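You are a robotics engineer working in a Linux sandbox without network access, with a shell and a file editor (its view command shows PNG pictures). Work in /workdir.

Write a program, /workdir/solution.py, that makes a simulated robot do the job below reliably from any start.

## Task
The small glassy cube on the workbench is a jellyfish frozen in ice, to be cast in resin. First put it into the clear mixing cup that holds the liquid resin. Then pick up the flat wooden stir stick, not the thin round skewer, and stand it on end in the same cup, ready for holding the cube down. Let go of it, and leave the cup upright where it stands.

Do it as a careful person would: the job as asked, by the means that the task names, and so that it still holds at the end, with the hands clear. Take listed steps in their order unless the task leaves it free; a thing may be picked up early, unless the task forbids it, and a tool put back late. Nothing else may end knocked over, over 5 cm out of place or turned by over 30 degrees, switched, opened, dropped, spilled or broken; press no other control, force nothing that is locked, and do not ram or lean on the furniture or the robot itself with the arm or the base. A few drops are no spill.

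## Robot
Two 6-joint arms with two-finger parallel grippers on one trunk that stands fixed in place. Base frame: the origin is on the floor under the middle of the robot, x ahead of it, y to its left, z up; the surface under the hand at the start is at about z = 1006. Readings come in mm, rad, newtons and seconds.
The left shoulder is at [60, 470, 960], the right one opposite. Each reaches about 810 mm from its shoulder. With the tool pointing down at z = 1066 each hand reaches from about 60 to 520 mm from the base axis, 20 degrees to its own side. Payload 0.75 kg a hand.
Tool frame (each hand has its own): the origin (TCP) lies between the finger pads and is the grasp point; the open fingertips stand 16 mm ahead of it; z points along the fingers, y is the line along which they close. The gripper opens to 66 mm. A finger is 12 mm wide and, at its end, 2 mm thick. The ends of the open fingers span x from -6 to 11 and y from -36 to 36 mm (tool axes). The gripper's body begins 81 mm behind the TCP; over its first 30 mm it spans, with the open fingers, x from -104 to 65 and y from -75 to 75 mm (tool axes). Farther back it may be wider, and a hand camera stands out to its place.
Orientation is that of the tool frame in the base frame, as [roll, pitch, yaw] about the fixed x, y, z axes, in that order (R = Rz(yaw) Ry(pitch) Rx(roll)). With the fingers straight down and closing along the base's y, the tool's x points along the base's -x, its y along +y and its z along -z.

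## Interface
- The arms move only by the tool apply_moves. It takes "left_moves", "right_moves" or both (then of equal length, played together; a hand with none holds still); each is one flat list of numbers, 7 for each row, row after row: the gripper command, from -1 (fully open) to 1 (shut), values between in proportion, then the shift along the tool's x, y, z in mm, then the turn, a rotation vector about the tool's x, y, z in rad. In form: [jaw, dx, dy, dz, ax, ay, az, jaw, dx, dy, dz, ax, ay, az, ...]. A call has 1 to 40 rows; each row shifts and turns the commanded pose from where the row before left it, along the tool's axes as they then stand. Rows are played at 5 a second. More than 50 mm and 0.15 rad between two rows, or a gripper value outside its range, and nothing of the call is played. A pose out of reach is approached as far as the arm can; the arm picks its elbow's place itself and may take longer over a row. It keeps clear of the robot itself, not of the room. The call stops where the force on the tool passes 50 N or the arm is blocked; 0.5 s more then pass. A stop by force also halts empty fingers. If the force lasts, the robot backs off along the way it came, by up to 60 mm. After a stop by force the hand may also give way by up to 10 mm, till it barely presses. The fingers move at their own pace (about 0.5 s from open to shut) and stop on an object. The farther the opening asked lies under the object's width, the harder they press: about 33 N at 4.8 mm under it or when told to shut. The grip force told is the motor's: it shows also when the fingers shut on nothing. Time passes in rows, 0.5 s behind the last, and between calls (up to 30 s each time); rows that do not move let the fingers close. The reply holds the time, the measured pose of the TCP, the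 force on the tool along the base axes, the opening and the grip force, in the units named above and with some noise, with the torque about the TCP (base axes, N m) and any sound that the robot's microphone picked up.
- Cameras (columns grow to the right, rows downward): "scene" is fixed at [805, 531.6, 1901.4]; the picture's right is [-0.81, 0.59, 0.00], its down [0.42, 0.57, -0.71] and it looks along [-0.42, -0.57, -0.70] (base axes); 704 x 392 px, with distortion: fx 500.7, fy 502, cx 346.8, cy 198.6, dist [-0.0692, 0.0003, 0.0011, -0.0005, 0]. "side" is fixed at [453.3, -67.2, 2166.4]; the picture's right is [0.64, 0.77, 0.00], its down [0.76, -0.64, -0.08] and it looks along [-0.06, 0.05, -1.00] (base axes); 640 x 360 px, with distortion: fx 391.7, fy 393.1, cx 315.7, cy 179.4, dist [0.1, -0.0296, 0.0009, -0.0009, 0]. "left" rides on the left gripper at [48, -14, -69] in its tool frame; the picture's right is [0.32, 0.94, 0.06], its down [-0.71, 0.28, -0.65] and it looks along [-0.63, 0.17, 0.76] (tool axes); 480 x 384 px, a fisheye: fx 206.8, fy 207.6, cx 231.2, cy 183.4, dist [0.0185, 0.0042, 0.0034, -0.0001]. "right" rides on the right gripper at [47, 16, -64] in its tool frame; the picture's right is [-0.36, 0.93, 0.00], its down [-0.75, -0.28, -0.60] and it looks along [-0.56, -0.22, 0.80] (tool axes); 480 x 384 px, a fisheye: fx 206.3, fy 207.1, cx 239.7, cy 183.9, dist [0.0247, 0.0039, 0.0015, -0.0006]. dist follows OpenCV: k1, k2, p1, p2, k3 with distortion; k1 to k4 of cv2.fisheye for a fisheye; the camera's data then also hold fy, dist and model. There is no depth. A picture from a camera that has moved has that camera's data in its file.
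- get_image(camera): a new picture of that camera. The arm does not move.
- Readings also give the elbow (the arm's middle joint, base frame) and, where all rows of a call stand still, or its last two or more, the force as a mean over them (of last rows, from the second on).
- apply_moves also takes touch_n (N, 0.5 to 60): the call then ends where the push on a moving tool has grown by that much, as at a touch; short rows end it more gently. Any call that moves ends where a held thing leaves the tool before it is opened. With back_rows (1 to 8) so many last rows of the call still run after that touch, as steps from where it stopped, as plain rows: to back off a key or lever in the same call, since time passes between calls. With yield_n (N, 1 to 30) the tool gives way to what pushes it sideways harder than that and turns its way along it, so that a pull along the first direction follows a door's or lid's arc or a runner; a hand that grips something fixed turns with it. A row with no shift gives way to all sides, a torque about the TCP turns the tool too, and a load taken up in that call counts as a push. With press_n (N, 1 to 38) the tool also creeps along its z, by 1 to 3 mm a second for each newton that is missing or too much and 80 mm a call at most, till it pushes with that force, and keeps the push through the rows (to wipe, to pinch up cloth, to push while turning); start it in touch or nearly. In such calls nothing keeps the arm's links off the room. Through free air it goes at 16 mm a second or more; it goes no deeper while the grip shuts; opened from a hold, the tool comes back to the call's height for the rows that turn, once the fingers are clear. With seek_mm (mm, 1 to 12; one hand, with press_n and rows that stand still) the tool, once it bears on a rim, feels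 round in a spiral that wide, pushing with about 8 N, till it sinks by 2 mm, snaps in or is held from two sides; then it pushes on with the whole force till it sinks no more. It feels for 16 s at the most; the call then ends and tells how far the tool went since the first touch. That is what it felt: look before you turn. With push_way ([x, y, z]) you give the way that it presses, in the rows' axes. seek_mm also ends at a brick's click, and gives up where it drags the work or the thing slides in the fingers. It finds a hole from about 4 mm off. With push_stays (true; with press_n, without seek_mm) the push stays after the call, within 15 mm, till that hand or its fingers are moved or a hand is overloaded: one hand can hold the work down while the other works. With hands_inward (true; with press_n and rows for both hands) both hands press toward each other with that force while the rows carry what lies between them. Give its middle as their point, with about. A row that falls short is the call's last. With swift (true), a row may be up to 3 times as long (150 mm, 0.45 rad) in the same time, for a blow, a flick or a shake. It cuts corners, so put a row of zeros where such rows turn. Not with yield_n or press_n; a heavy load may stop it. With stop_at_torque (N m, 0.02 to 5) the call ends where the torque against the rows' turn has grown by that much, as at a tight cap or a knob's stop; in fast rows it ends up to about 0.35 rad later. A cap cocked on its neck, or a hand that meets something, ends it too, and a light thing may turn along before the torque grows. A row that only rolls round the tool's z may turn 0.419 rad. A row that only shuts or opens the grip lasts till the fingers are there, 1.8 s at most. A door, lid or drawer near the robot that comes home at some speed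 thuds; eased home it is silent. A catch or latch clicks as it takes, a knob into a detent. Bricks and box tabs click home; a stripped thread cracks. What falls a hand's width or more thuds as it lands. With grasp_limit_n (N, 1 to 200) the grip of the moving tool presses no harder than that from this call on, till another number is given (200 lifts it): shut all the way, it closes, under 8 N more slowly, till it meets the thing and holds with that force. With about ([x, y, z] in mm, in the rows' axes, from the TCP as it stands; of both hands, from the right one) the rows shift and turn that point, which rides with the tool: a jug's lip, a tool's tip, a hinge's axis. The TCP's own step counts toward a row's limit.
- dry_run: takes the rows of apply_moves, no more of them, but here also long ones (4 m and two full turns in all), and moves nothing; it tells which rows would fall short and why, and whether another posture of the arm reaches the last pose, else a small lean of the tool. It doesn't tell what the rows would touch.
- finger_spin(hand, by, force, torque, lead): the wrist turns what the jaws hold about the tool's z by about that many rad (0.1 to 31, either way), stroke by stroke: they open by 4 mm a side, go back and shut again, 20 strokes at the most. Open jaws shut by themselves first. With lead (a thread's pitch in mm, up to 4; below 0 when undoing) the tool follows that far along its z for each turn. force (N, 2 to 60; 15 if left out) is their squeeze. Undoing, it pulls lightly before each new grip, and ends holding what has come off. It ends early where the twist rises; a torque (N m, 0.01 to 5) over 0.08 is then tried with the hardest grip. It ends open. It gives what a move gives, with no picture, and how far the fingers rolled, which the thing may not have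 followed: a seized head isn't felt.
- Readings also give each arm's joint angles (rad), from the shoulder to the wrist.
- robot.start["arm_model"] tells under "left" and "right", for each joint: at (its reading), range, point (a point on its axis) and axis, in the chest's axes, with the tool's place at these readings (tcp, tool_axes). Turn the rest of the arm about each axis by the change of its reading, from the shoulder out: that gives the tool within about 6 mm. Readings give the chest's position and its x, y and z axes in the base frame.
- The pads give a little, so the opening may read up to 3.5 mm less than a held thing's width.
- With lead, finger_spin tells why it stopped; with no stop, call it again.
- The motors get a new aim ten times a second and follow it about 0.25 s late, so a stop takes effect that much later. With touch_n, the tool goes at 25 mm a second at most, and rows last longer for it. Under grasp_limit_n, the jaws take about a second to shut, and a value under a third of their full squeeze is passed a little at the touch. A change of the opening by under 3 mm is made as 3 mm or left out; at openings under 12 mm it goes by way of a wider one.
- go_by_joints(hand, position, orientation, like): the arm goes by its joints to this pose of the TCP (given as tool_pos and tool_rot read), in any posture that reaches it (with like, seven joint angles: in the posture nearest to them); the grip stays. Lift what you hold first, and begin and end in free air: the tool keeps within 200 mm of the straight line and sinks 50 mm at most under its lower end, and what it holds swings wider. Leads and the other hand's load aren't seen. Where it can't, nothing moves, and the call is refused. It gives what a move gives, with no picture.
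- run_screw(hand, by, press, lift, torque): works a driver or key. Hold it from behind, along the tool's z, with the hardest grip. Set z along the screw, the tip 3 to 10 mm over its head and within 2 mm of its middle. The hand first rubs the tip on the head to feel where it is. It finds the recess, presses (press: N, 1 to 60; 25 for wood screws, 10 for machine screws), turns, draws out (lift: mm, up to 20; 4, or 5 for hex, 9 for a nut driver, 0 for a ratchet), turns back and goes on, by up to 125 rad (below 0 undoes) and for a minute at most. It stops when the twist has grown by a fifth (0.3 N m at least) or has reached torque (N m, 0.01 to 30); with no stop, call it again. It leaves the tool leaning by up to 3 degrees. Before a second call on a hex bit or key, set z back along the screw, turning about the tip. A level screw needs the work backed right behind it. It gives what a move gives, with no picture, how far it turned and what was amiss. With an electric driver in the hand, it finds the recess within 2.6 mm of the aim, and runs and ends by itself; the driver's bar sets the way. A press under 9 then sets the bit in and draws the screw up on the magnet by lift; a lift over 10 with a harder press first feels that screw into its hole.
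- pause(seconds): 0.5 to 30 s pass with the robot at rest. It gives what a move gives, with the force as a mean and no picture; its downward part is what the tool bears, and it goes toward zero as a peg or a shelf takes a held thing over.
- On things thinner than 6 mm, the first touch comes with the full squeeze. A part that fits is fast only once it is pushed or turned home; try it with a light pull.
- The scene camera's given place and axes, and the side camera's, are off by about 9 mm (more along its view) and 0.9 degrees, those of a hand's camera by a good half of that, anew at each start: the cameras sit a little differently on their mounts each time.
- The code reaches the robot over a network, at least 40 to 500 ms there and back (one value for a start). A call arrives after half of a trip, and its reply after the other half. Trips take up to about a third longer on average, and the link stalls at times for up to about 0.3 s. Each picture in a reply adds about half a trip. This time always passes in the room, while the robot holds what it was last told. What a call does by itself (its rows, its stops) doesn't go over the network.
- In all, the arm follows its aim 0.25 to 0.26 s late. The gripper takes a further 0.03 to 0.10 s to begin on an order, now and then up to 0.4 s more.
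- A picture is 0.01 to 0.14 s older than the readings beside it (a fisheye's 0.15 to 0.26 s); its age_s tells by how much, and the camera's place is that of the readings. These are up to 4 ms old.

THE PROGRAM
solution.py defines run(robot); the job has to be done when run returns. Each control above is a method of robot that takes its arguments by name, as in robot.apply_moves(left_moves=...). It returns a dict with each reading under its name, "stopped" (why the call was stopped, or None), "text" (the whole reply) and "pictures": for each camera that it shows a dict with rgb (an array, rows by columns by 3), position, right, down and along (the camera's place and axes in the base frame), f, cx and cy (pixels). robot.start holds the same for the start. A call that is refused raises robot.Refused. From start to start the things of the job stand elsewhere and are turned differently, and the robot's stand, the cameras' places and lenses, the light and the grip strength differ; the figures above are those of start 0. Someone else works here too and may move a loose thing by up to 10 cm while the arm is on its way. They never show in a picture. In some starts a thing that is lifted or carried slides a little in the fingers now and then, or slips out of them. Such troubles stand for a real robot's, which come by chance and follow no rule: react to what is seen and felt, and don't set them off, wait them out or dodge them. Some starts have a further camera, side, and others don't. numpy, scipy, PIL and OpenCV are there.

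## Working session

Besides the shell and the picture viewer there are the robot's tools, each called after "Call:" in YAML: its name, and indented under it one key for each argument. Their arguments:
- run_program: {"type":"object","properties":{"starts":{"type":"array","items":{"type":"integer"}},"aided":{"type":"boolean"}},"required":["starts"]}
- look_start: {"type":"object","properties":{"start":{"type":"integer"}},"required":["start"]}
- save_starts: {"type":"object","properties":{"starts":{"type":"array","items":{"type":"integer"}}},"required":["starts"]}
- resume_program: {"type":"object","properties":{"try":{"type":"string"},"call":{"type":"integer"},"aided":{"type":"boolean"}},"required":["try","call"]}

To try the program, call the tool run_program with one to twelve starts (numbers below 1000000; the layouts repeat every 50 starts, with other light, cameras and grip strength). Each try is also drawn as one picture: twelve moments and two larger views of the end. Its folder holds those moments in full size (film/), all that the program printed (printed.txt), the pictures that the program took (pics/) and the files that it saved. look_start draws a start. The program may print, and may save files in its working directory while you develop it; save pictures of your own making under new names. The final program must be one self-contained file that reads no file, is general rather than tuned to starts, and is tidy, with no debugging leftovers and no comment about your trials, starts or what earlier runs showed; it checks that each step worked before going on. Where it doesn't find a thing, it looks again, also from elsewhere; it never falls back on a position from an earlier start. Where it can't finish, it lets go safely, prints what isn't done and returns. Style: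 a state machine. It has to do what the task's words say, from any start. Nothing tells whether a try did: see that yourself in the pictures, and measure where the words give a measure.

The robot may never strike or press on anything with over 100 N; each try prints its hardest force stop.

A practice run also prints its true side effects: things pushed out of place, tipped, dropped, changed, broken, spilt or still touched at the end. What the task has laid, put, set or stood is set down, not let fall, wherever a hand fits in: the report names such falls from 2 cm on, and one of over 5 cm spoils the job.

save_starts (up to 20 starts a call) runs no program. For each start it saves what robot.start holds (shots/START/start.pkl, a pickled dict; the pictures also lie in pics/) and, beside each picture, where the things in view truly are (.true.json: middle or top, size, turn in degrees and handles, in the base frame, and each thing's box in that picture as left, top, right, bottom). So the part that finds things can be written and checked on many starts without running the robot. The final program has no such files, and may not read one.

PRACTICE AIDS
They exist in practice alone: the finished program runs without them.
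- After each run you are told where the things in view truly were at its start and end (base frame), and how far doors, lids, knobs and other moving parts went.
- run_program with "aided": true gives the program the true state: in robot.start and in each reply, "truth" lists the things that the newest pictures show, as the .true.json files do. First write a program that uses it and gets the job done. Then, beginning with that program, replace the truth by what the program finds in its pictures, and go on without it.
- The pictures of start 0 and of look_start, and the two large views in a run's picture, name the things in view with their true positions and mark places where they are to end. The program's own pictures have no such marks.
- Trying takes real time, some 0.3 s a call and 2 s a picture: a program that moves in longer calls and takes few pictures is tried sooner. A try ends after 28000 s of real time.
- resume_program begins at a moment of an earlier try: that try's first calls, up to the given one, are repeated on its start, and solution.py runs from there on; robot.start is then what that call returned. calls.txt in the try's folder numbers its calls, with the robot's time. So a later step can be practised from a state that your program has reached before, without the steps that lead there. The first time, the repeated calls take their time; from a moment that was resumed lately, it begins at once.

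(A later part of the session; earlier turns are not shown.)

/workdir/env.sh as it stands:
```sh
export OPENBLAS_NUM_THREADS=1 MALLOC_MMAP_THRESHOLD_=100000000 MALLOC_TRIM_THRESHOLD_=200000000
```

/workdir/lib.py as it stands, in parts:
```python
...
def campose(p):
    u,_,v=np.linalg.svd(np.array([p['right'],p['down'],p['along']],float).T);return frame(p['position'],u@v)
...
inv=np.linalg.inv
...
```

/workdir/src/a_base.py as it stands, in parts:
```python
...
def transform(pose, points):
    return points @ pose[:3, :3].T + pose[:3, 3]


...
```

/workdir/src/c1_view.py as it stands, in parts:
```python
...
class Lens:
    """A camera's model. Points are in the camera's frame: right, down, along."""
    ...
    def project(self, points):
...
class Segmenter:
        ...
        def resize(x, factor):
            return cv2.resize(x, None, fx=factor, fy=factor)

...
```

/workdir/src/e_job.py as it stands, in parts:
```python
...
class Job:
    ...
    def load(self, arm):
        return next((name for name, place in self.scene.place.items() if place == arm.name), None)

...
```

```bash
cd /workdir && cat src/c1_view.py; cat recs.py; cat ed.py; cat lib.py
```

```text
# ---------------------------------------------------------------- pictures

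class Lens:
    """A camera's model. Points are in the camera's frame: right, down, along."""

    def __init__(self, picture):
        self.focal = np.array([picture["f"], picture.get("fy", picture["f"])])
        self.centre = np.array([picture["cx"], picture["cy"]])
        self.distortion = picture.get("dist", np.zeros(5))
        self.fisheye = picture.get("model") == "fisheye"
        self.extent = np.array(picture["rgb"].shape[1::-1])

    def project(self, points):
        if self.fisheye:
            radius = np.hypot(points[:, 0], points[:, 1]) + 1e-9
            angle = np.arctan2(radius, points[:, 2])
            gain = np.polyval([*self.distortion[::-1], 1], np.minimum(angle, 1.5) ** 2)
            return points[:, :2] * (angle * gain / radius)[:, None] * self.focal + self.centre
        k1, k2, p1, p2, k3 = self.distortion
        flat = np.clip(points[:, :2] / np.maximum(points[:, 2:], 1), -5, 5)
        square = np.minimum((flat ** 2).sum(1), 1.5)
        gain = np.polyval([k3, k2, k1, 1], square) + 2 * flat @ [p2, p1]
        return (flat * gain[:, None] + np.outer(square, [p2, p1])) * self.focal + self.centre

    def outline(self, points, spacing=3.0):
        """Weights that mix a convex body's corners into points all round its silhouette."""
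        rays, nearness = unit(points), 1 / np.linalg.norm(points, axis=1)
        axis = unit(rays.mean(0))
        for _ in range(12):
            widest = rays[np.argmin(rays @ axis)]
            if widest @ axis > 0.15:
                break
            axis = unit(axis + 0.15 * widest)
        right = unit(np.array([axis[2], 0, -axis[0]]))
        flat = rays @ np.c_[right, np.cross(axis, right)] / np.maximum(rays @ axis, 0.02)[:, None]
        hull = cv2.convexHull(np.float32(100 * flat), returnPoints=False).ravel()
        hull = np.r_[hull, hull[0]]
        marks = np.r_[0, np.cumsum(np.linalg.norm(np.diff(rays[hull], axis=0), axis=1))]
        count = int(np.clip(marks[-1] * self.focal[0] / spacing, 16, 160))
        along = np.interp((np.arange(count) + 0.5) / count * marks[-1], marks, np.arange(len(hull)))
        weights = np.zeros((count, len(points)))
        weights[np.arange(count), hull[along.astype(int)]] = 1 - along % 1
        weights[np.arange(count), hull[along.astype(int) + 1]] += along % 1
        return weights * nearness / (weights @ nearness)[:, None]


def outward_normals(pixels):
    tangents = np.roll(pixels, -1, 0) - np.roll(pixels, 1, 0)
    return unit(tangents[:, ::-1] * [1, -1])


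class Segmenter:
    """A small U-Net. For each channel it gives a mask at half the picture's resolution.

    The things' masks are whole silhouettes, grown by MARGIN; "mouth" is the cup's opening;
    "hidden" is the robot and the fisheye's black border; "low" and "tall" are the
    footprints of other things, FOOTPRINT_HEIGHT above the bench.
    """

    CHANNELS = ("cube", "stick", "cup", "mouth", "tin", "hidden", "low", "tall")
    WIDTHS = (32, 32, 48, 48, 48)
    MARGIN = 1.0   # px
    FOOTPRINT_HEIGHT = 15.0

    def __init__(self):
        widths = self.WIDTHS
        chain = [12, *np.repeat(widths, 2), *widths[-3::-1], widths[0], len(self.CHANNELS)]
        data, self.layers = io.BytesIO(zlib.decompress(base64.b64decode(WEIGHTS))), []
        for inputs, outputs in zip(chain, chain[1:]):
            scale, bias = np.frombuffer(data.read(8 * outputs), "<f4").reshape(2, outputs)
            kernel = np.frombuffer(data.read(9 * inputs * outputs), np.int8).reshape(3, 3, inputs, outputs)
            self.layers.append((kernel * scale, bias))

    def masks(self, rgb):
        layers = iter(self.layers)

        def convolve(x, least=0):
            kernel, bias = next(layers)
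            padded = np.pad(x, ((1, 1), (1, 1), (0, 0)))
            return np.maximum(bias + sum(padded[i:i + len(x), j:j + x.shape[1]] @ kernel[i, j]
                                         for i, j in np.ndindex(3, 3)), least)

        def resize(x, factor):
            return cv2.resize(x, None, fx=factor, fy=factor)

        rows, columns, _ = rgb.shape
        x = np.pad(rgb, ((0, -rows % 32), (0, -columns % 32), (0, 0)))
        x = np.float32(1.5 * np.log(x / max(np.percentile(rgb[::4, ::4], 80), 20) + 0.2))
        x, skips = np.dstack([x[i::2, j::2] for i, j in np.ndindex(2, 2)]), []
        for _ in self.WIDTHS:
            x = convolve(resize(x, 0.5) if skips else x)
            x = x + convolve(x)
            skips.append(x)
        for skip in skips[-2::-1]:
            x = convolve(resize(x, 2) + skip)
        chances = 1 / (1 + np.exp(-convolve(x, least=-20)[:rows // 2, :columns // 2]))
        return dict(zip(self.CHANNELS, cv2.split(chances)))


class View:
    """What the network sees in one picture. Positions in it are full-size pixels."""

    def __init__(self, camera, picture, masks):
        self.camera, self.lens, self.masks = camera, Lens(picture), masks
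        self.pose = camera_pose(picture)
        masks["clear"] = np.float32(ndimage.binary_erosion(masks["hidden"] < 0.4, iterations=2))

    def read(self, channel, pixels):
        """A mask's values at a two-dimensional array of positions."""
        return cv2.remap(self.masks[channel], np.float32(pixels / 2 - 0.25), None, cv2.INTER_LINEAR)

    def has(self, channel):
        return (self.masks[channel] * self.masks["clear"]).max() > 0.5

    def shows(self, channel, pixels):
        return self.read(channel, pixels) * self.read("clear", pixels)

    def filled(self, outline, border=0):
        corners = (outline + 0.2 * outward_normals(outline)) / 2 - 0.25 + border
        canvas = np.zeros(np.add(self.masks["clear"].shape, 2 * border), np.float32)
        return cv2.fillPoly(canvas, [np.int32(np.round(16 * corners))], 1.0, shift=4)

    def compare(self, channel, outline):
        """The share of a silhouette that is in clear view, and how well the mask overlaps that part."""
        expected = self.filled(outline) * self.masks["clear"]
        seen = self.masks[channel] * self.masks["clear"] * cv2.dilate(expected, np.ones((21, 21)))
        share = min(4 * expected.sum() / max(cv2.contourArea(np.float32(outline)), 60), 1.0)
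        return share, np.minimum(expected, seen).sum() / max(np.maximum(expected, seen).sum(), 10)

    def best_shift(self, channel, outline, covariance, reach=24):
        """The shift that lays a silhouette on its mask, given how uncertain its position is."""
        gain = np.pad((2 * self.masks[channel] - 0.8) * self.masks["clear"], 2 * reach)
        template = self.filled(outline, reach)
        x, y, width, height = cv2.boundingRect(np.uint8(template))
        if width == 0:
            return np.zeros(2)
        score = cv2.matchTemplate(gain[y:y + height + 2 * reach, x:x + width + 2 * reach],
                                  template[y:y + height, x:x + width], cv2.TM_CCORR).ravel()
        shifts = 2.0 * np.mgrid[-reach:reach + 1, -reach:reach + 1][::-1].reshape(2, -1).T
        oddness = (shifts @ np.linalg.inv(covariance + 4 * np.eye(2)) * shifts).sum(1)
        return shifts[np.argmax(score / max(score.max(), 10) - 0.02 * oddness)]

    def edges(self, channel, outline, normals, reach):
        """How far along each normal the mask's nearest edge lies (inf if none), and its steepness."""
        steps = np.arange(-reach, reach + 1.0)
        rays = outline[:, None] + (steps[:, None] + Segmenter.MARGIN) * normals[:, None]
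        profile = self.read(channel, rays)
        drop = np.maximum(-np.diff(profile), 1e-3)
        crossed = (profile[:, :-1] >= 0.5) & (profile[:, 1:] < 0.5)
        if channel != "hidden":
            clear = self.read("clear", rays) > 0.9
            crossed &= clear[:, 1:] & clear[:, [reach]]
        offsets = np.where(crossed, steps[:-1] + (profile[:, :-1] - 0.5) / drop, np.inf)
        nearest = np.arange(len(outline)), np.abs(offsets).argmin(1)
        return offsets[nearest], drop[nearest]


"""Round-0 records: one per picture, with poses from truth, boxes and readings."""
from lib import *
NAMES={'cube':'jellyfish ice cube','cup':'mixing cup','stick':'stir stick','tin':'stick tin'}
LAY=pickle.load(open('layouts.pkl','rb'));FIX=pickle.load(open('fixedcams.pkl','rb'));MNT=pickle.load(open('mounts.pkl','rb'))
def enc(rgb): return cv2.imencode('.jpg',rgb,[cv2.IMWRITE_JPEG_QUALITY,98,cv2.IMWRITE_JPEG_SAMPLING_FACTOR,cv2.IMWRITE_JPEG_SAMPLING_FACTOR_444])[1]
def shot_log(s):
    st=pickle.load(open(f'shots/{s}/start.pkl','rb'));T=json.load(open(f'shots/{s}/pics/000_scene.true.json'))['things'];L=[]
    for c in('scene','side','left','right'):
        if c in st['pictures']:
            p=dict(st['pictures'][c]);p['jpg']=enc(p.pop('rgb'));L.append(dict(cam=c,tag='start',pic=p,truth=T,read={k:v for k,v in st.items() if k not in('pictures','text','arm_model')}))
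    return L
def records(src,s,L):
    cur=[dict(t) for t in LAY.get(s%50,[])];out=[];held={};place=dict(cube='bench',stick='bench',cup='bench',tin='bench')
    for i,l in enumerate(L):
        fresh=set()
        for t in l['truth']:
            if 'size' not in t: continue
            c=[(np.linalg.norm(np.subtract(u['centre'],t['centre'])),j) for j,u in enumerate(cur) if u['name']==t['name']]
            if c and(min(c)[0]<70 or t['name'] not in('sanding block','spare mixing cup')): cur[min(c)[1]]=t
            else: cur.append(t)
            fresh.add(t['name'])
        T={t['name']:t for t in cur};r=l['read'];bench=np.mean([t['foot_top_z'][0] for t in cur if t['name'] in('mixing cup','sanding block')]+[T['mixing cup']['centre'][2]-T['mixing cup']['size'][2]/2])
        hands={a:dict(pose=reading(r,a),elbow=np.array(r[a+'_elbow']),shoulder=np.array([60,470*k,0])+r['chest position'],opening=r[a+'_gripper_width'],force=r[a+'_finger_force']) for a,k in(('left',1),('right',-1))}
        things={}
        for n,N in NAMES.items():
            if N not in T: continue
            t=T[N];c=np.array(t['centre']);size=np.array(t['size']);pose=frame(c,turn(np.radians(t['yaw'])*UP))
            if n!='stick': size[:2]=size[:2].mean()
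            hold=[a for a,h in hands.items() if h['force']>3 and h['opening']>10 and(h['opening']>32)==(n=='cube') and (place[n]==a or np.linalg.norm(c-h['pose'][:3,3])<130)] if n in('cube','stick') else []
            if hold: place[n]=hold[0]
            elif n in('cube','stick') and np.hypot(*(c-T['mixing cup']['centre'])[:2])<45 and t['foot_top_z'][1]>bench+55: place[n]='cup'
            elif abs(t['foot_top_z'][0]-bench)<3 and t['foot_top_z'][1]-t['foot_top_z'][0]<size[2]+3 and t['tilt']%180<3: place[n]='bench'
            else: place[n]='odd'
            things[n]=dict(pose=pose,size=size,place=place[n],known=place[n]=='bench',fresh=N in fresh,truth=t)
            if hold and out:
                H=hands[hold[0]]['pose'];c=transform(inv(H),c)
                if n=='stick':
                    d=unit((c-[7,0,15])*[1,0,1]);held[n]=frame(c*[1,0,1],np.array([d,[0,1,0],np.cross(d,[0,1,0])]).T) if N in fresh else held[n]
                elif out[-1]['things'][n]['place']!=place[n]:
                    z=unit(H[2,:3]*[1,0,1]);held[n]=frame(transform(inv(out[-1]['hands'][hold[0]]['pose']),out[-1]['things'][n]['pose'][:3,3])*[1,0,1],np.array([np.cross([0,1,0],z),[0,1,0],z]).T)
                things[n].update(pose=H@held[n],known=True,band=(.06,10) if l['cam'] in hands else(.002,12))
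        c=l['cam'];P=campose(l['pic'])
        if c in hands: mount=MNT.get((s,c));pose=P@motion(np.zeros(6) if mount is None else mount);band=(.06,10);own=mount is not None
        else: x=FIX.get((s,c),np.zeros(6));pose=frame(P[:3,3]+x[:3],turn(x[3:])@P[:3,:3]);band=(0,0) if(s,c) in FIX else(.03,0);own=False
        out.append(dict(src=src,start=s,i=i,cam=c,tag=l['tag'],pic=l['pic'],read=r,pose=pose,band=band,own=own,bench=bench,things=things,hands=hands,clutter=[t for t in cur if t['name'] not in NAMES.values()]))
    return out
def sources():
    R=[d[:-8] for d in sorted(glob.glob('runs/*/log.pkl')) if d[5:8]>='009' and d[5:8] not in('014','015')];ran={int(d.split('start')[1]) for d in R}
    return R+[f'shots/{s}' for s in sorted(map(int,os.listdir('shots'))) if s not in ran]
def load(src):
    if src.startswith('shots'): s=int(src[6:]);return records(src,s,shot_log(s))
    s=int(src.split('start')[1]);return records(src,s,(shot_log(s) if os.path.exists(f'shots/{s}') else [])+pickle.load(open(src+'/log.pkl','rb')))
def picture(r): return dict(r['pic'],rgb=cv2.imdecode(r['pic']['jpg'],1))
class Ed:
    def __init__(s,p): s.p=p;s.s=open(p).read()
    def __enter__(s): return s
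    def __exit__(s,t,*a):
        if t is None: open(s.p,'w').write(s.s)
    def rep(s,a,b): assert s.s.count(a)==1,(a,s.s.count(a));s.s=s.s.replace(a,b)
    def between(s,a,b,new): i=s.s.index(a);j=s.s.index(b,i) if b else len(s.s);s.s=s.s[:i]+new+s.s[j:]
import glob as _g
for _f in ['a_base','b_arm','c0_shapes','c1_view','c2_scene']: exec(open(f'/workdir/src/{_f}.py').read())
import pickle,json,glob,os,sys,time
cv2.setNumThreads(1);np.set_printoptions(precision=2,suppress=True,linewidth=170)
def campose(p):
    u,_,v=np.linalg.svd(np.array([p['right'],p['down'],p['along']],float).T);return frame(p['position'],u@v)
def reading(r,a): return frame(r[a+'_tool_pos'],Rotation.from_euler('xyz',r[a+'_tool_rot']).as_matrix())
def motion(x): return frame(x[:3],turn(x[3:]))
inv=np.linalg.inv
def sample(im,U): return cv2.remap(im,np.float32(U[...,0]),np.float32(U[...,1]),cv2.INTER_LINEAR,borderMode=cv2.BORDER_REPLICATE)
def draw(im,U,col,f=1): cv2.polylines(im,[np.int32(np.clip((U+.5)*f-.5,-2000,4000)*16)],True,col,1,cv2.LINE_AA,4)
```

```bash
cd /workdir && . ./env.sh && cat > still.py <<'E'
from lib import *
for d,c in(('runs/025_start201',[604,-2,990]),('runs/026_start285',[551,-83,892])):
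    F=sorted(glob.glob(d+'/pics/*scene.png'));I=[cv2.imread(f) for f in F];p=json.load(open(F[0][:-3]+'json'))
    p['rgb']=I[0]
    if 'f' not in p: print(p.keys())
    L=Lens(p);u=L.project(transform(inv(campose(p)),np.array([c],float)))[0];x,y=np.int32(u);print(u)
    G=[cv2.GaussianBlur(np.float32(i).mean(2),(0,0),1.) for i in I];o=[];r=[]
    for a,b in zip(G,G[1:]):
        D=a-b*(a.mean()/b.mean());o.append(np.sqrt((D[y-14:y+14,x-18:x+18]**2).mean()));r.append(np.sqrt((D[y-60:y+60,x+30:x+100]**2).mean()))
    for k in range(0,96,12): print(np.array(o[k:k+11]),np.mean(r[k:k+11]).round(2))
    print([round(g.mean(),1) for g in G[:12]])
    cv2.imwrite(f'v/still{d[-3:]}.png',cv2.resize(np.vstack([np.hstack([I[k][y-50:y+40,x-40:x+40] for k in range(6)]),np.hstack([np.uint8(np.clip(128+4*(I[k]*1.-I[k+1]),0,255))[y-50:y+40,x-40:x+40] for k in (0,1,2,3,90,91)])]),None,fx=3,fy=3,interpolation=0))
E
python still.py
```

```text
[372.26 287.19]
[ 4.99  6.15  8.93  8.11  3.69  8.88 17.15 18.32  3.77  8.12  7.66] 0.48
[ 8.66  8.12  6.92 10.94  9.79  3.81  5.79  5.74  6.28  6.06  6.53] 0.48
[8.82 8.47 8.41 6.57 8.63 7.54 6.94 4.56 5.27 6.68 6.08] 0.48
[ 5.44  4.48 11.69 12.06 10.58 24.65 19.93  7.21 16.13 16.36 10.83] 0.48
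[ 8.05  5.23  5.44  4.78  4.06  9.51 12.62 15.64  4.04  8.91  9.15] 0.48
[0.49 0.51 0.5  0.47 0.48 0.46 0.51 0.48 0.49 0.51 0.49] 0.48
[0.48 0.43 0.43 0.46 0.54 0.51 0.48 0.49 0.47 0.47 0.47] 0.47
[0.5  0.43 0.51 0.48 0.46 0.46 0.44 0.47 0.47 0.52 0.49] 0.48
[np.float32(115.1), np.float32(115.1), np.float32(115.1), np.float32(115.1), np.float32(115.1), np.float32(115.1), np.float32(115.1), np.float32(115.1), np.float32(115.1), np.float32(115.1), np.float32(115.1), np.float32(115.1)]
[209.31 241.43]
[2.95 1.5  0.75 2.9  1.49 4.61 5.24 3.68 0.96 0.73 2.99] 0.73
[0.74 0.73 0.76 0.7  0.68 0.72 0.71 0.71 0.68 0.67 0.75] 0.73
[0.68 0.7  0.8  0.71 0.7  0.68 0.63 0.71 0.7  0.65 0.73] 0.73
[0.73 0.71 0.63 0.77 0.67 0.69 0.69 0.7  0.79 0.75 0.74] 0.73
[0.79 0.65 0.71 0.75 0.65 0.72 0.75 0.76 0.75 0.73 0.8 ] 0.74
[0.74 0.82 0.69 0.72 0.76 0.63 0.75 0.72 0.79 0.69 0.7 ] 0.72
[0.79 0.74 0.73 0.71 0.66 0.74 0.74 0.68 0.7  0.73 0.77] 0.73
[0.64 0.78 0.72 0.81 0.77 0.72 0.66 0.69 0.69 0.65 0.72] 0.74
[np.float32(101.3), np.float32(101.3), np.float32(101.3), np.float32(101.3), np.float32(101.3), np.float32(101.3), np.float32(101.3), np.float32(101.3), np.float32(101.3), np.float32(101.3), np.float32(101.3), np.float32(101.3)]
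```

View /workdir/v/still201.png

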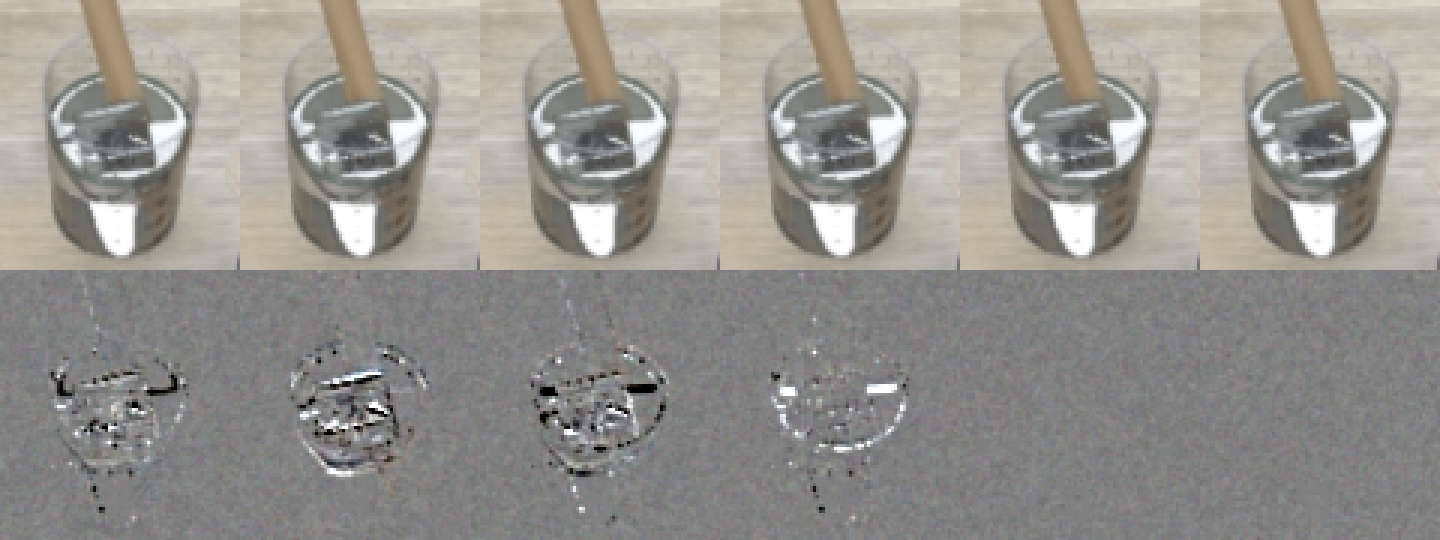

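```bash
cd /workdir
sed -n '/CHOOSE.*/,$p' runs/024_start234/out.txt | awk '/VERIFY/{f=1} f' | cut -c1-210; grep -h "M[+-]\|:-\|D-" runs/024*/out.txt | cut -c1-220
```

```text
VERIFY 52 t 74.8 cpu 13.0
    in cup cube 3.25 bench 1.0
    look 58 27 cube:D+ cup:+9989[-1.9 -1.3 -0.6] stick:+574.[-2.  -2.9 -0.3] tin:+898.[-1.8 -1.4 -1.4]
CHOOSE 58 t 77.1 cpu 13.5
    grasp None
    look 64 31 cup:+9989[ 0.2 -3.1 -0.8] stick:+5743[ 0.1 -4.7 -0.5] tin:+8879[-0.  -3.2 -1.3]
    look 66 32 stick:-4
    look 71 36 cup:+9889[ 0.7 -3.5 -0.9] stick:+5745[ 0.2 -4.3 -0.5] tin:+8889[ 0.1 -3.2 -1.2]
    grasp None
SWEEP 71 t 88.1 cpu 15.0
    look 75 37 stick:+8[ 0.2 -4.8 -0.9]
    look 79 38 stick:+9[-0.  -4.2 -1.5]
    touched [ 0.9 -3.   0.7] 5.4
    look 90 39 stick:M+8[ 0.2 -5.2 -1.5]
CHOOSE 90 t 116.3 cpu 15.8
    grasp ('right', 43, 'tilt', 30, array([ 606.1, -496.3, 1003.2]), 'changed', None, 'tip', array([ -74.2,  -37.8, -138.3]), 'skew', -29.8)
APPROACH 90 t 116.3 cpu 16.1
    look 94 40 stick:+8[ 0.7 -6.3 -1.5]
    grasp ('right', 50, 'tilt', 30, array([ 607.1, -487.4, 1003.2]), 'changed', 9.2, 'tip', array([ -66.1,  -16.5, -135.7]), 'skew', -12.1)
    look 97 41 stick:+9[ 1.1 -4.6 -1.8]
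    grasp ('right', 49, 'tilt', 30, array([ 607.5, -485.5, 1003. ]), 'changed', 2.1, 'tip', array([-33.9,  -2.8, -67.7]), 'skew', -4.4)
    look 102 42 stick:+9[ 0.9 -4.8 -1.4]
    grasp ('right', 47, 'tilt', 30, array([ 607. , -490.6, 1003.3]), 'changed', 5.3, 'tip', array([-17. ,  -0.8, -17.1]), 'skew', -0.3)
GRIP 102 t 131.0 cpu 17.4
    touched [ 1.8 -1.1  0.6] 4.6
    look 110 43 stick:+9[ 2.8 -5.2 -1.6]
    grasp ('right', 45, 'tilt', 30, array([ 609. , -496. , 1003.1]), 'changed', 6.1, 'tip', array([-4.1, -2.2,  1.5]), 'skew', -1.3)
    touched [1.8 0.  0.7] 4.2
    look 118 44 stick:+9[ 2.8 -5.5 -1.7]
    grasp ('right', 43, 'tilt', 30, array([ 609.1, -496.3, 1003. ]), 'changed', 0.4, 'tip', array([-0.8, -1.7, -0.6]), 'skew', -0.9)
    shut 21.8 0.9
LIFT 123 t 160.8 cpu 18.3
    sidestep [ 5.  -0.2  0. ] [ 0.  -0.  -2.3] gap 0.1 8.2
    look 132 48 cup:+998.[ 1.6 -3.9 -1.8] stick:+6839[ 0.6 -5.1 -1.3] held[-58.3   0.   54.9] pitch -31 tin:+8989[ 1.4 -4.1 -1.7]
    delivery (12, [70, 65, 65, 65, 65, 65], 'off', 570)
CARRY 132 t 168.3 cpu 19.1
    look 138 52 cup:+9987[ 1.4 -3.7 -1.2] stick:+2609[ 0.8 -5.1  0.9] held[-58.7   0.   54.7] pitch -30 tin:+9989[ 0.9 -3.9 -1.2]
    delivery (9, [71, 65, 65, 65, 65, 65], 'off', 243)
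    look 145 56 cup:+9989[ 1.1 -3.7 -0.9] stick:+3719[ 1.1 -3.9  1. ] held[-58.4  -0.1  55.1] pitch -30 tin:+898.[ 0.8 -4.1 -0.9]
    delivery (7, [70, 65, 65, 65, 65, 65], 'off', 5)
INSERT 145 t 183.4 cpu 20.7
VERIFY 157 t 204.0 cpu 20.9
    in cup stick 3.38 bench 1.01
    look 165 60 cup:+8888[ 1.5 -4.3 -1.4] stick:D+ tin:+9989[ 0.7 -4.8 -1.5]
CHOOSE 165 t 214.8 cpu 21.4
WITHDRAW 165 t 214.8 cpu 21.4
Done: put the cube into the cup
Done: stand the stir stick in the cup
WATCH cube 000000000000000000000000000000 [13.  5.  9.] foot 54.0 yaw 16.0 16.0 tilt 177
WATCH stick 000000000000000000000000000000 [-31.  -7.  37.] foot 5.0 yaw -160.0 -160.0 tilt 112
    look 23 11 cube:M+9[-1.1 -1.7  1.6]
    look 45 19 cube:M+8629[-2.5 -3.2 -0.9] held[10.3 -0.2 15. ] pitch 24 cup:+9889[-2.3 -3.6 -1.4] stick:+8756[-2.2 -1.9 -0.1] tin:+9898[-1.8 -2.8 -1.3]
    look 52 23 cube:M+5629[-3.1 -3.2 -2.7] held[10.8 -0.2 14.8] pitch 25 cup:M+9889[-2.8 -3.8 -1.8] stick:M+8755[-2.3 -2.2 -0.5] tin:+9898[-1.8 -2.9 -1.7]
    look 62 19 cube:M+..09[ 1.7  1.8 -6. ] held[ 2.3  0.1 -0.8] pitch 15 cup:+9987[ 1.6  0.8 -5.9] stick:+8857[ 0.8 -0.2 -5.5] tin:+989.[ 0.5  0.5 -5. ]
    look 180 59 cup:+9988[ 1.5  1.5 -6.5] stick:M+8529[ 2.5  0.7 -5.1] held[-61.9  -0.1  55.7] pitch -30 tin:+978.[ 0.2  1.  -5.5]
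    look 23 11 cube:M+9[-1.5 -2.7  0.4]
    look 67 32 stick:-2
    look 99 39 stick:M+8[ 2.2 -1.2  0.8]
    look 69 32 stick:-3
    look 95 39 stick:M+8[-1.4  3.2 -2.1]
    look 150 51 cup:+8939[-3.5 -0.3 -2.4] stick:MM+17.9[-0.3 -2.  -6.6] held[-59.7   0.6  80.4] pitch -42 tin:+9989[-1.9  1.5 -2.4]
    look 23 11 cube:M+9[-4.4 -0.6 -4. ]
    look 66 32 stick:-4
    look 90 39 stick:M+8[ 0.2 -5.2 -1.5]
    look 26 11 cube:M+9[-0.3 -1.7  4.8]
    look 39 15 cube:M+0.79[-0.2  0.6 -4.8] held[10.1  0.3 19.7] pitch 33 cup:+9989[ 0.2 -1.9 -2.3] stick:+774.[ 0.3 -2.1 -1.9] tin:+990.[ 0.3 -1.7 -2.3]
    look 45 19 cube:M+7458[-1.4 -2.6 -2.8] held[11.4  0.6 20. ] pitch 5 cup:+9989[ 1.2 -1.5 -2. ] stick:+784.[ 1.2 -1.5 -1.7] tin:+8.8.[ 0.8 -1.4 -2.3]
    look 54 23 cube:M+7729[-1.4 -2.2 -3.1] held[11.6  0.6 19.5] pitch 11 cup:+9989[ 1.3 -1.4 -2.1] stick:+785.[ 1.1 -1.8 -1.6] tin:+978.[ 1.  -1.9 -2.1]
    look 109 39 cup:+9988[ 1.3 -1.3 -0.9] stick:M+7609[ 1.4 -0.5 -0.8] held[-63.2  -0.6  47.9] pitch -25 tin:+9989[ 0.7 -0.2 -1.8]
    look 23 11 cube:M+9[ 3.8 -0.7  0.5]
    look 110 39 cup:+9989[ 2.8 -2.2 -0.5] stick:MM+8649[ 2.7 -1.8  1.1] held[-37.3  -0.4  60. ] pitch -45 tin:+9979[ 1.6 -1.8 -0.2]
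    look 51 23 cube:+.638[-4.9 -2.7  2.5] held[16.2 -0.  22.5] pitch 10 cup:M+9979[-3.8 -3.1  2.3] stick:+.76.[-1.8 -2.   3. ] tin:+.99.[-2.  -2.4  1.6]
    look 116 39 cup:+9999[-1.1 -3.7  1.7] stick:M+6519[ 1.9 -4.7  4.7] held[-59.8   0.2  60. ] pitch -34 tin:+998.[ 0.9 -3.3  1.8]
    look 41 15 cube:+66.9[ 1.6  2.7 -0.9] held[ 8.9 -0.4 15.4] pitch 21 cup:+9989[ 2.9 -1.2 -1.1] stick:M+7857[ 1.7 -2.1 -2. ] tin:+989.[ 0.6  0.1 -2.3]
    look 47 19 cube:+5739[ 1.5  2.1 -1.3] held[ 9.7 -0.3 14.8] pitch 21 cup:+8989[ 2.6  0.8 -1.4] stick:M+.858[ 1.  -0.9 -1.9] tin:+889.[ 0.6  1.5 -2.3]
    look 53 23 cube:M+5858[ 1.   3.2 -1.5] held[10.4 -0.  13.5] pitch 20 cup:+8989[ 2.6  0.6 -1.2] stick:M+685.[ 1.1 -0.3 -1.6] tin:+889.[ 0.7  1.5 -1.8]
    look 64 27 cube:D+ cup:+8989[ 2.6  0.7 -1.2] stick:M+685.[ 1.1 -0.1 -1.5] tin:+889.[ 0.5  1.8 -1.7]
    look 119 43 cup:+9889[ 1.4 -0.4 -0.7] stick:M+6609[ 0.4 -1.3 -0.8] held[-49.   -0.4  52.4] pitch -33 tin:+887.[-0.5  2.1 -0.8]
```

View /workdir/runs/024_start234/film.png

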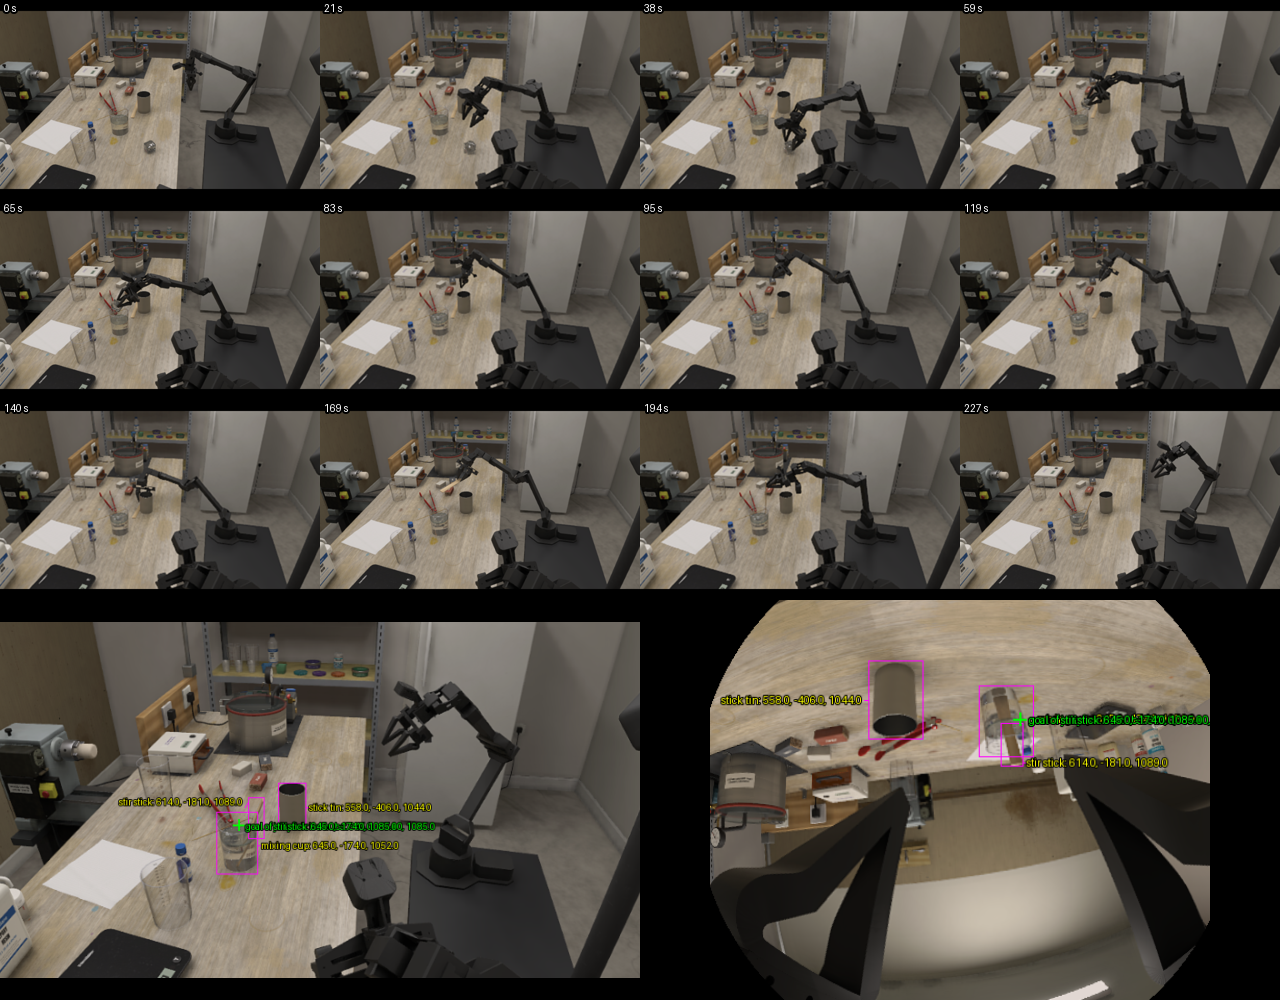

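```bash
cd /workdir && for f in $(grep -l "pitch -4[25]" runs/024*/out.txt); do echo $f; awk '/VERIFY/{f=1} f' $f | sed -n '/GRIP/,$p' | cut -c1-200; done; grep -h -A1 "11 cube:M" runs/024*/out.txt | cut -c1-200
```

```text
runs/024_start232/out.txt
GRIP 108 t 133.5 cpu 14.3
    touched [-1.   1.4 -0. ] 3.2
    look 125 43 stick:+9[-2.   3.3 -3.4]
    grasp ('left', 22, 'tilt', 34, array([ 608.6,  276.3, 1026.3]), 'changed', 1.4, 'tip', array([ 1. , -0.2, -2.4]), 'skew', 1.6)
    shut 21.6 1.9
LIFT 130 t 157.7 cpu 14.8
    sidestep [-4.5 15.1  0. ] [-0.  -0.   2.3] gap -2.8 5.7
    sidestep [0. 0. 0.] [ 0.  -0.   2.3] gap 8.0 9.4
    sidestep [3.8 3.2 0. ] [0.  0.  2.3] gap 8.7 16.3
    look 144 47 cup:+8939[-3.3  0.  -3.5] stick:+7828[-3.2  2.2 -5.1] held[-64.2   1.3  67. ] pitch -36 tin:+8889[-1.3  2.1 -3.3]
    delivery (13, [69, 65, 62, 60, 60, 60], 'off', 465)
CARRY 144 t 170.5 cpu 15.9
    look 150 51 cup:+8939[-3.5 -0.3 -2.4] stick:MM+17.9[-0.3 -2.  -6.6] held[-59.7   0.6  80.4] pitch -42 tin:+9989[-1.9  1.5 -2.4]
    delivery (11, [67, 62, 59, 55, 54, 54], 'off', 202)
    look 157 55 cup:+8939[-3.8  0.  -2.6] stick:+5829[-1.3 -1.1 -5. ] held[-58.5   0.4  79. ] pitch -43 tin:+988.[-2.2  1.5 -2.5]
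    delivery (10, [67, 62, 58, 55, 53, 53], 'off', 3)
INSERT 157 t 185.6 cpu 17.6
VERIFY 164 t 200.7 cpu 17.7
    in cup stick 3.4 bench 1.07
    look 171 59 cup:+8938[-3.5  0.1 -3. ] stick:D+ tin:+9889[-2.   1.2 -2.8]
CHOOSE 171 t 209.9 cpu 18.2
WITHDRAW 171 t 209.9 cpu 18.2
Done: put the cube into the cup
Done: stand the stir stick in the cup
WATCH cube 000000000000000000000000000000 [14. -1.  9.] foot 53.0 yaw -179.0 -179.0 tilt 177
WATCH stick 000000000000000000000000000000 [-32.  -1.  38.] foot 6.0 yaw 3.0 3.0 tilt 112
runs/024_start238/out.txt
GRIP 77 t 91.6 cpu 11.9
    touched [-0.5 -0.6 -1.3] 4.2
    look 86 31 stick:+9[ 1.1 -2.7  0.6]
    grasp ('right', 30, 'tilt', 30, array([ 552.4, -329.2,  908.5]), 'changed', 5.4, 'tip', array([-3.7,  0.7,  2.9]), 'skew', -0.5)
    shut 19.6 3.1
LIFT 91 t 106.0 cpu 12.3
    sidestep [ 4.9 -1.   0. ] [-0.   0.  -4.6] gap -2.6 8.4
    sidestep [ 4.8 -1.5  0. ] [-0.   0.  -2.3] gap 7.9 15.1
    look 104 35 cup:+9987[ 2.3 -2.8 -0.9] stick:+7809[ 1.  -2.6 -1.2] held[-45.8  -0.4  48.4] pitch -32 tin:+8889[ 1.8 -2.7 -0.6]
    delivery (13, [63, 63, 63, 63, 63, 63], 'off', 524)
CARRY 104 t 116.7 cpu 13.1
    look 110 39 cup:+9989[ 2.8 -2.2 -0.5] stick:MM+8649[ 2.7 -1.8  1.1] held[-37.3  -0.4  60. ] pitch -45 tin:+9979[ 1.6 -1.8 -0.2]
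    delivery (8, [53, 51, 51, 51, 51, 51], 'off', 151)
    look 120 43 cup:+9988[ 2.5 -2.2 -0.5] stick:+8629[ 2.6 -2.2  1.2] held[-37.6  -0.3  60.8] pitch -45 tin:+998.[ 1.4 -1.7 -0.1]
    delivery (7, [53, 51, 51, 51, 51, 51], 'off', 5)
INSERT 120 t 131.6 cpu 14.7
VERIFY 128 t 147.0 cpu 14.8
    in cup stick 2.94 bench 0.99
    look 135 47 cup:+9988[ 2.3 -2.  -0.6] stick:D+ tin:+9989[ 1.5 -1.9 -0.3]
CHOOSE 135 t 155.0 cpu 15.4
WITHDRAW 135 t 155.0 cpu 15.4
Done: put the cube into the cup
Done: stand the stir stick in the cup
WATCH cube 000000000000000000000000000000 [13.  5. 18.] foot 58.0 yaw -69.0 -69.0 tilt 177
WATCH stick 000000000000000000000000000000 [-24.  -8.  33.] foot 7.0 yaw -159.0 -159.0 tilt 116
    look 23 11 cube:M+9[-1.1 -1.7  1.6]
    grasp ('left', 39, 'tilt', 25, array([439.8, 155.8, 952.5]), 'changed', 0.9, 'tip', array([-0.8, -0.4,  0.1]), 'skew', -0.2)
--
    look 23 11 cube:M+9[-1.5 -2.7  0.4]
    grasp ('right', 42, 'tilt', 21, array([ 558.8, -277.4, 1062.9]), 'changed', 8.8, 'tip', array([-0.5, -0.7, -2.2]), 'skew', -0.1)
--
    look 23 11 cube:M+9[-4.4 -0.6 -4. ]
    grasp ('right', 42, 'tilt', 21, array([ 452.3,  -65. , 1022.5]), 'changed', 1.6, 'tip', array([ 0.8, -0.4,  0.3]), 'skew', 0.2)
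--
    look 26 11 cube:M+9[-0.3 -1.7  4.8]
    grasp ('right', 42, 'tilt', 25, array([322.1,  89.3, 943. ]), 'changed', 15.0, 'tip', array([-0.2,  0.6,  1.6]), 'skew', -7.6)
--
    look 23 11 cube:M+9[ 3.8 -0.7  0.5]
    grasp ('left', 47, 'tilt', 21, array([488.1, 130.3, 928.6]), 'changed', 0.5, 'tip', array([-1. , -1.2, -1.4]), 'skew', -0.3)
```

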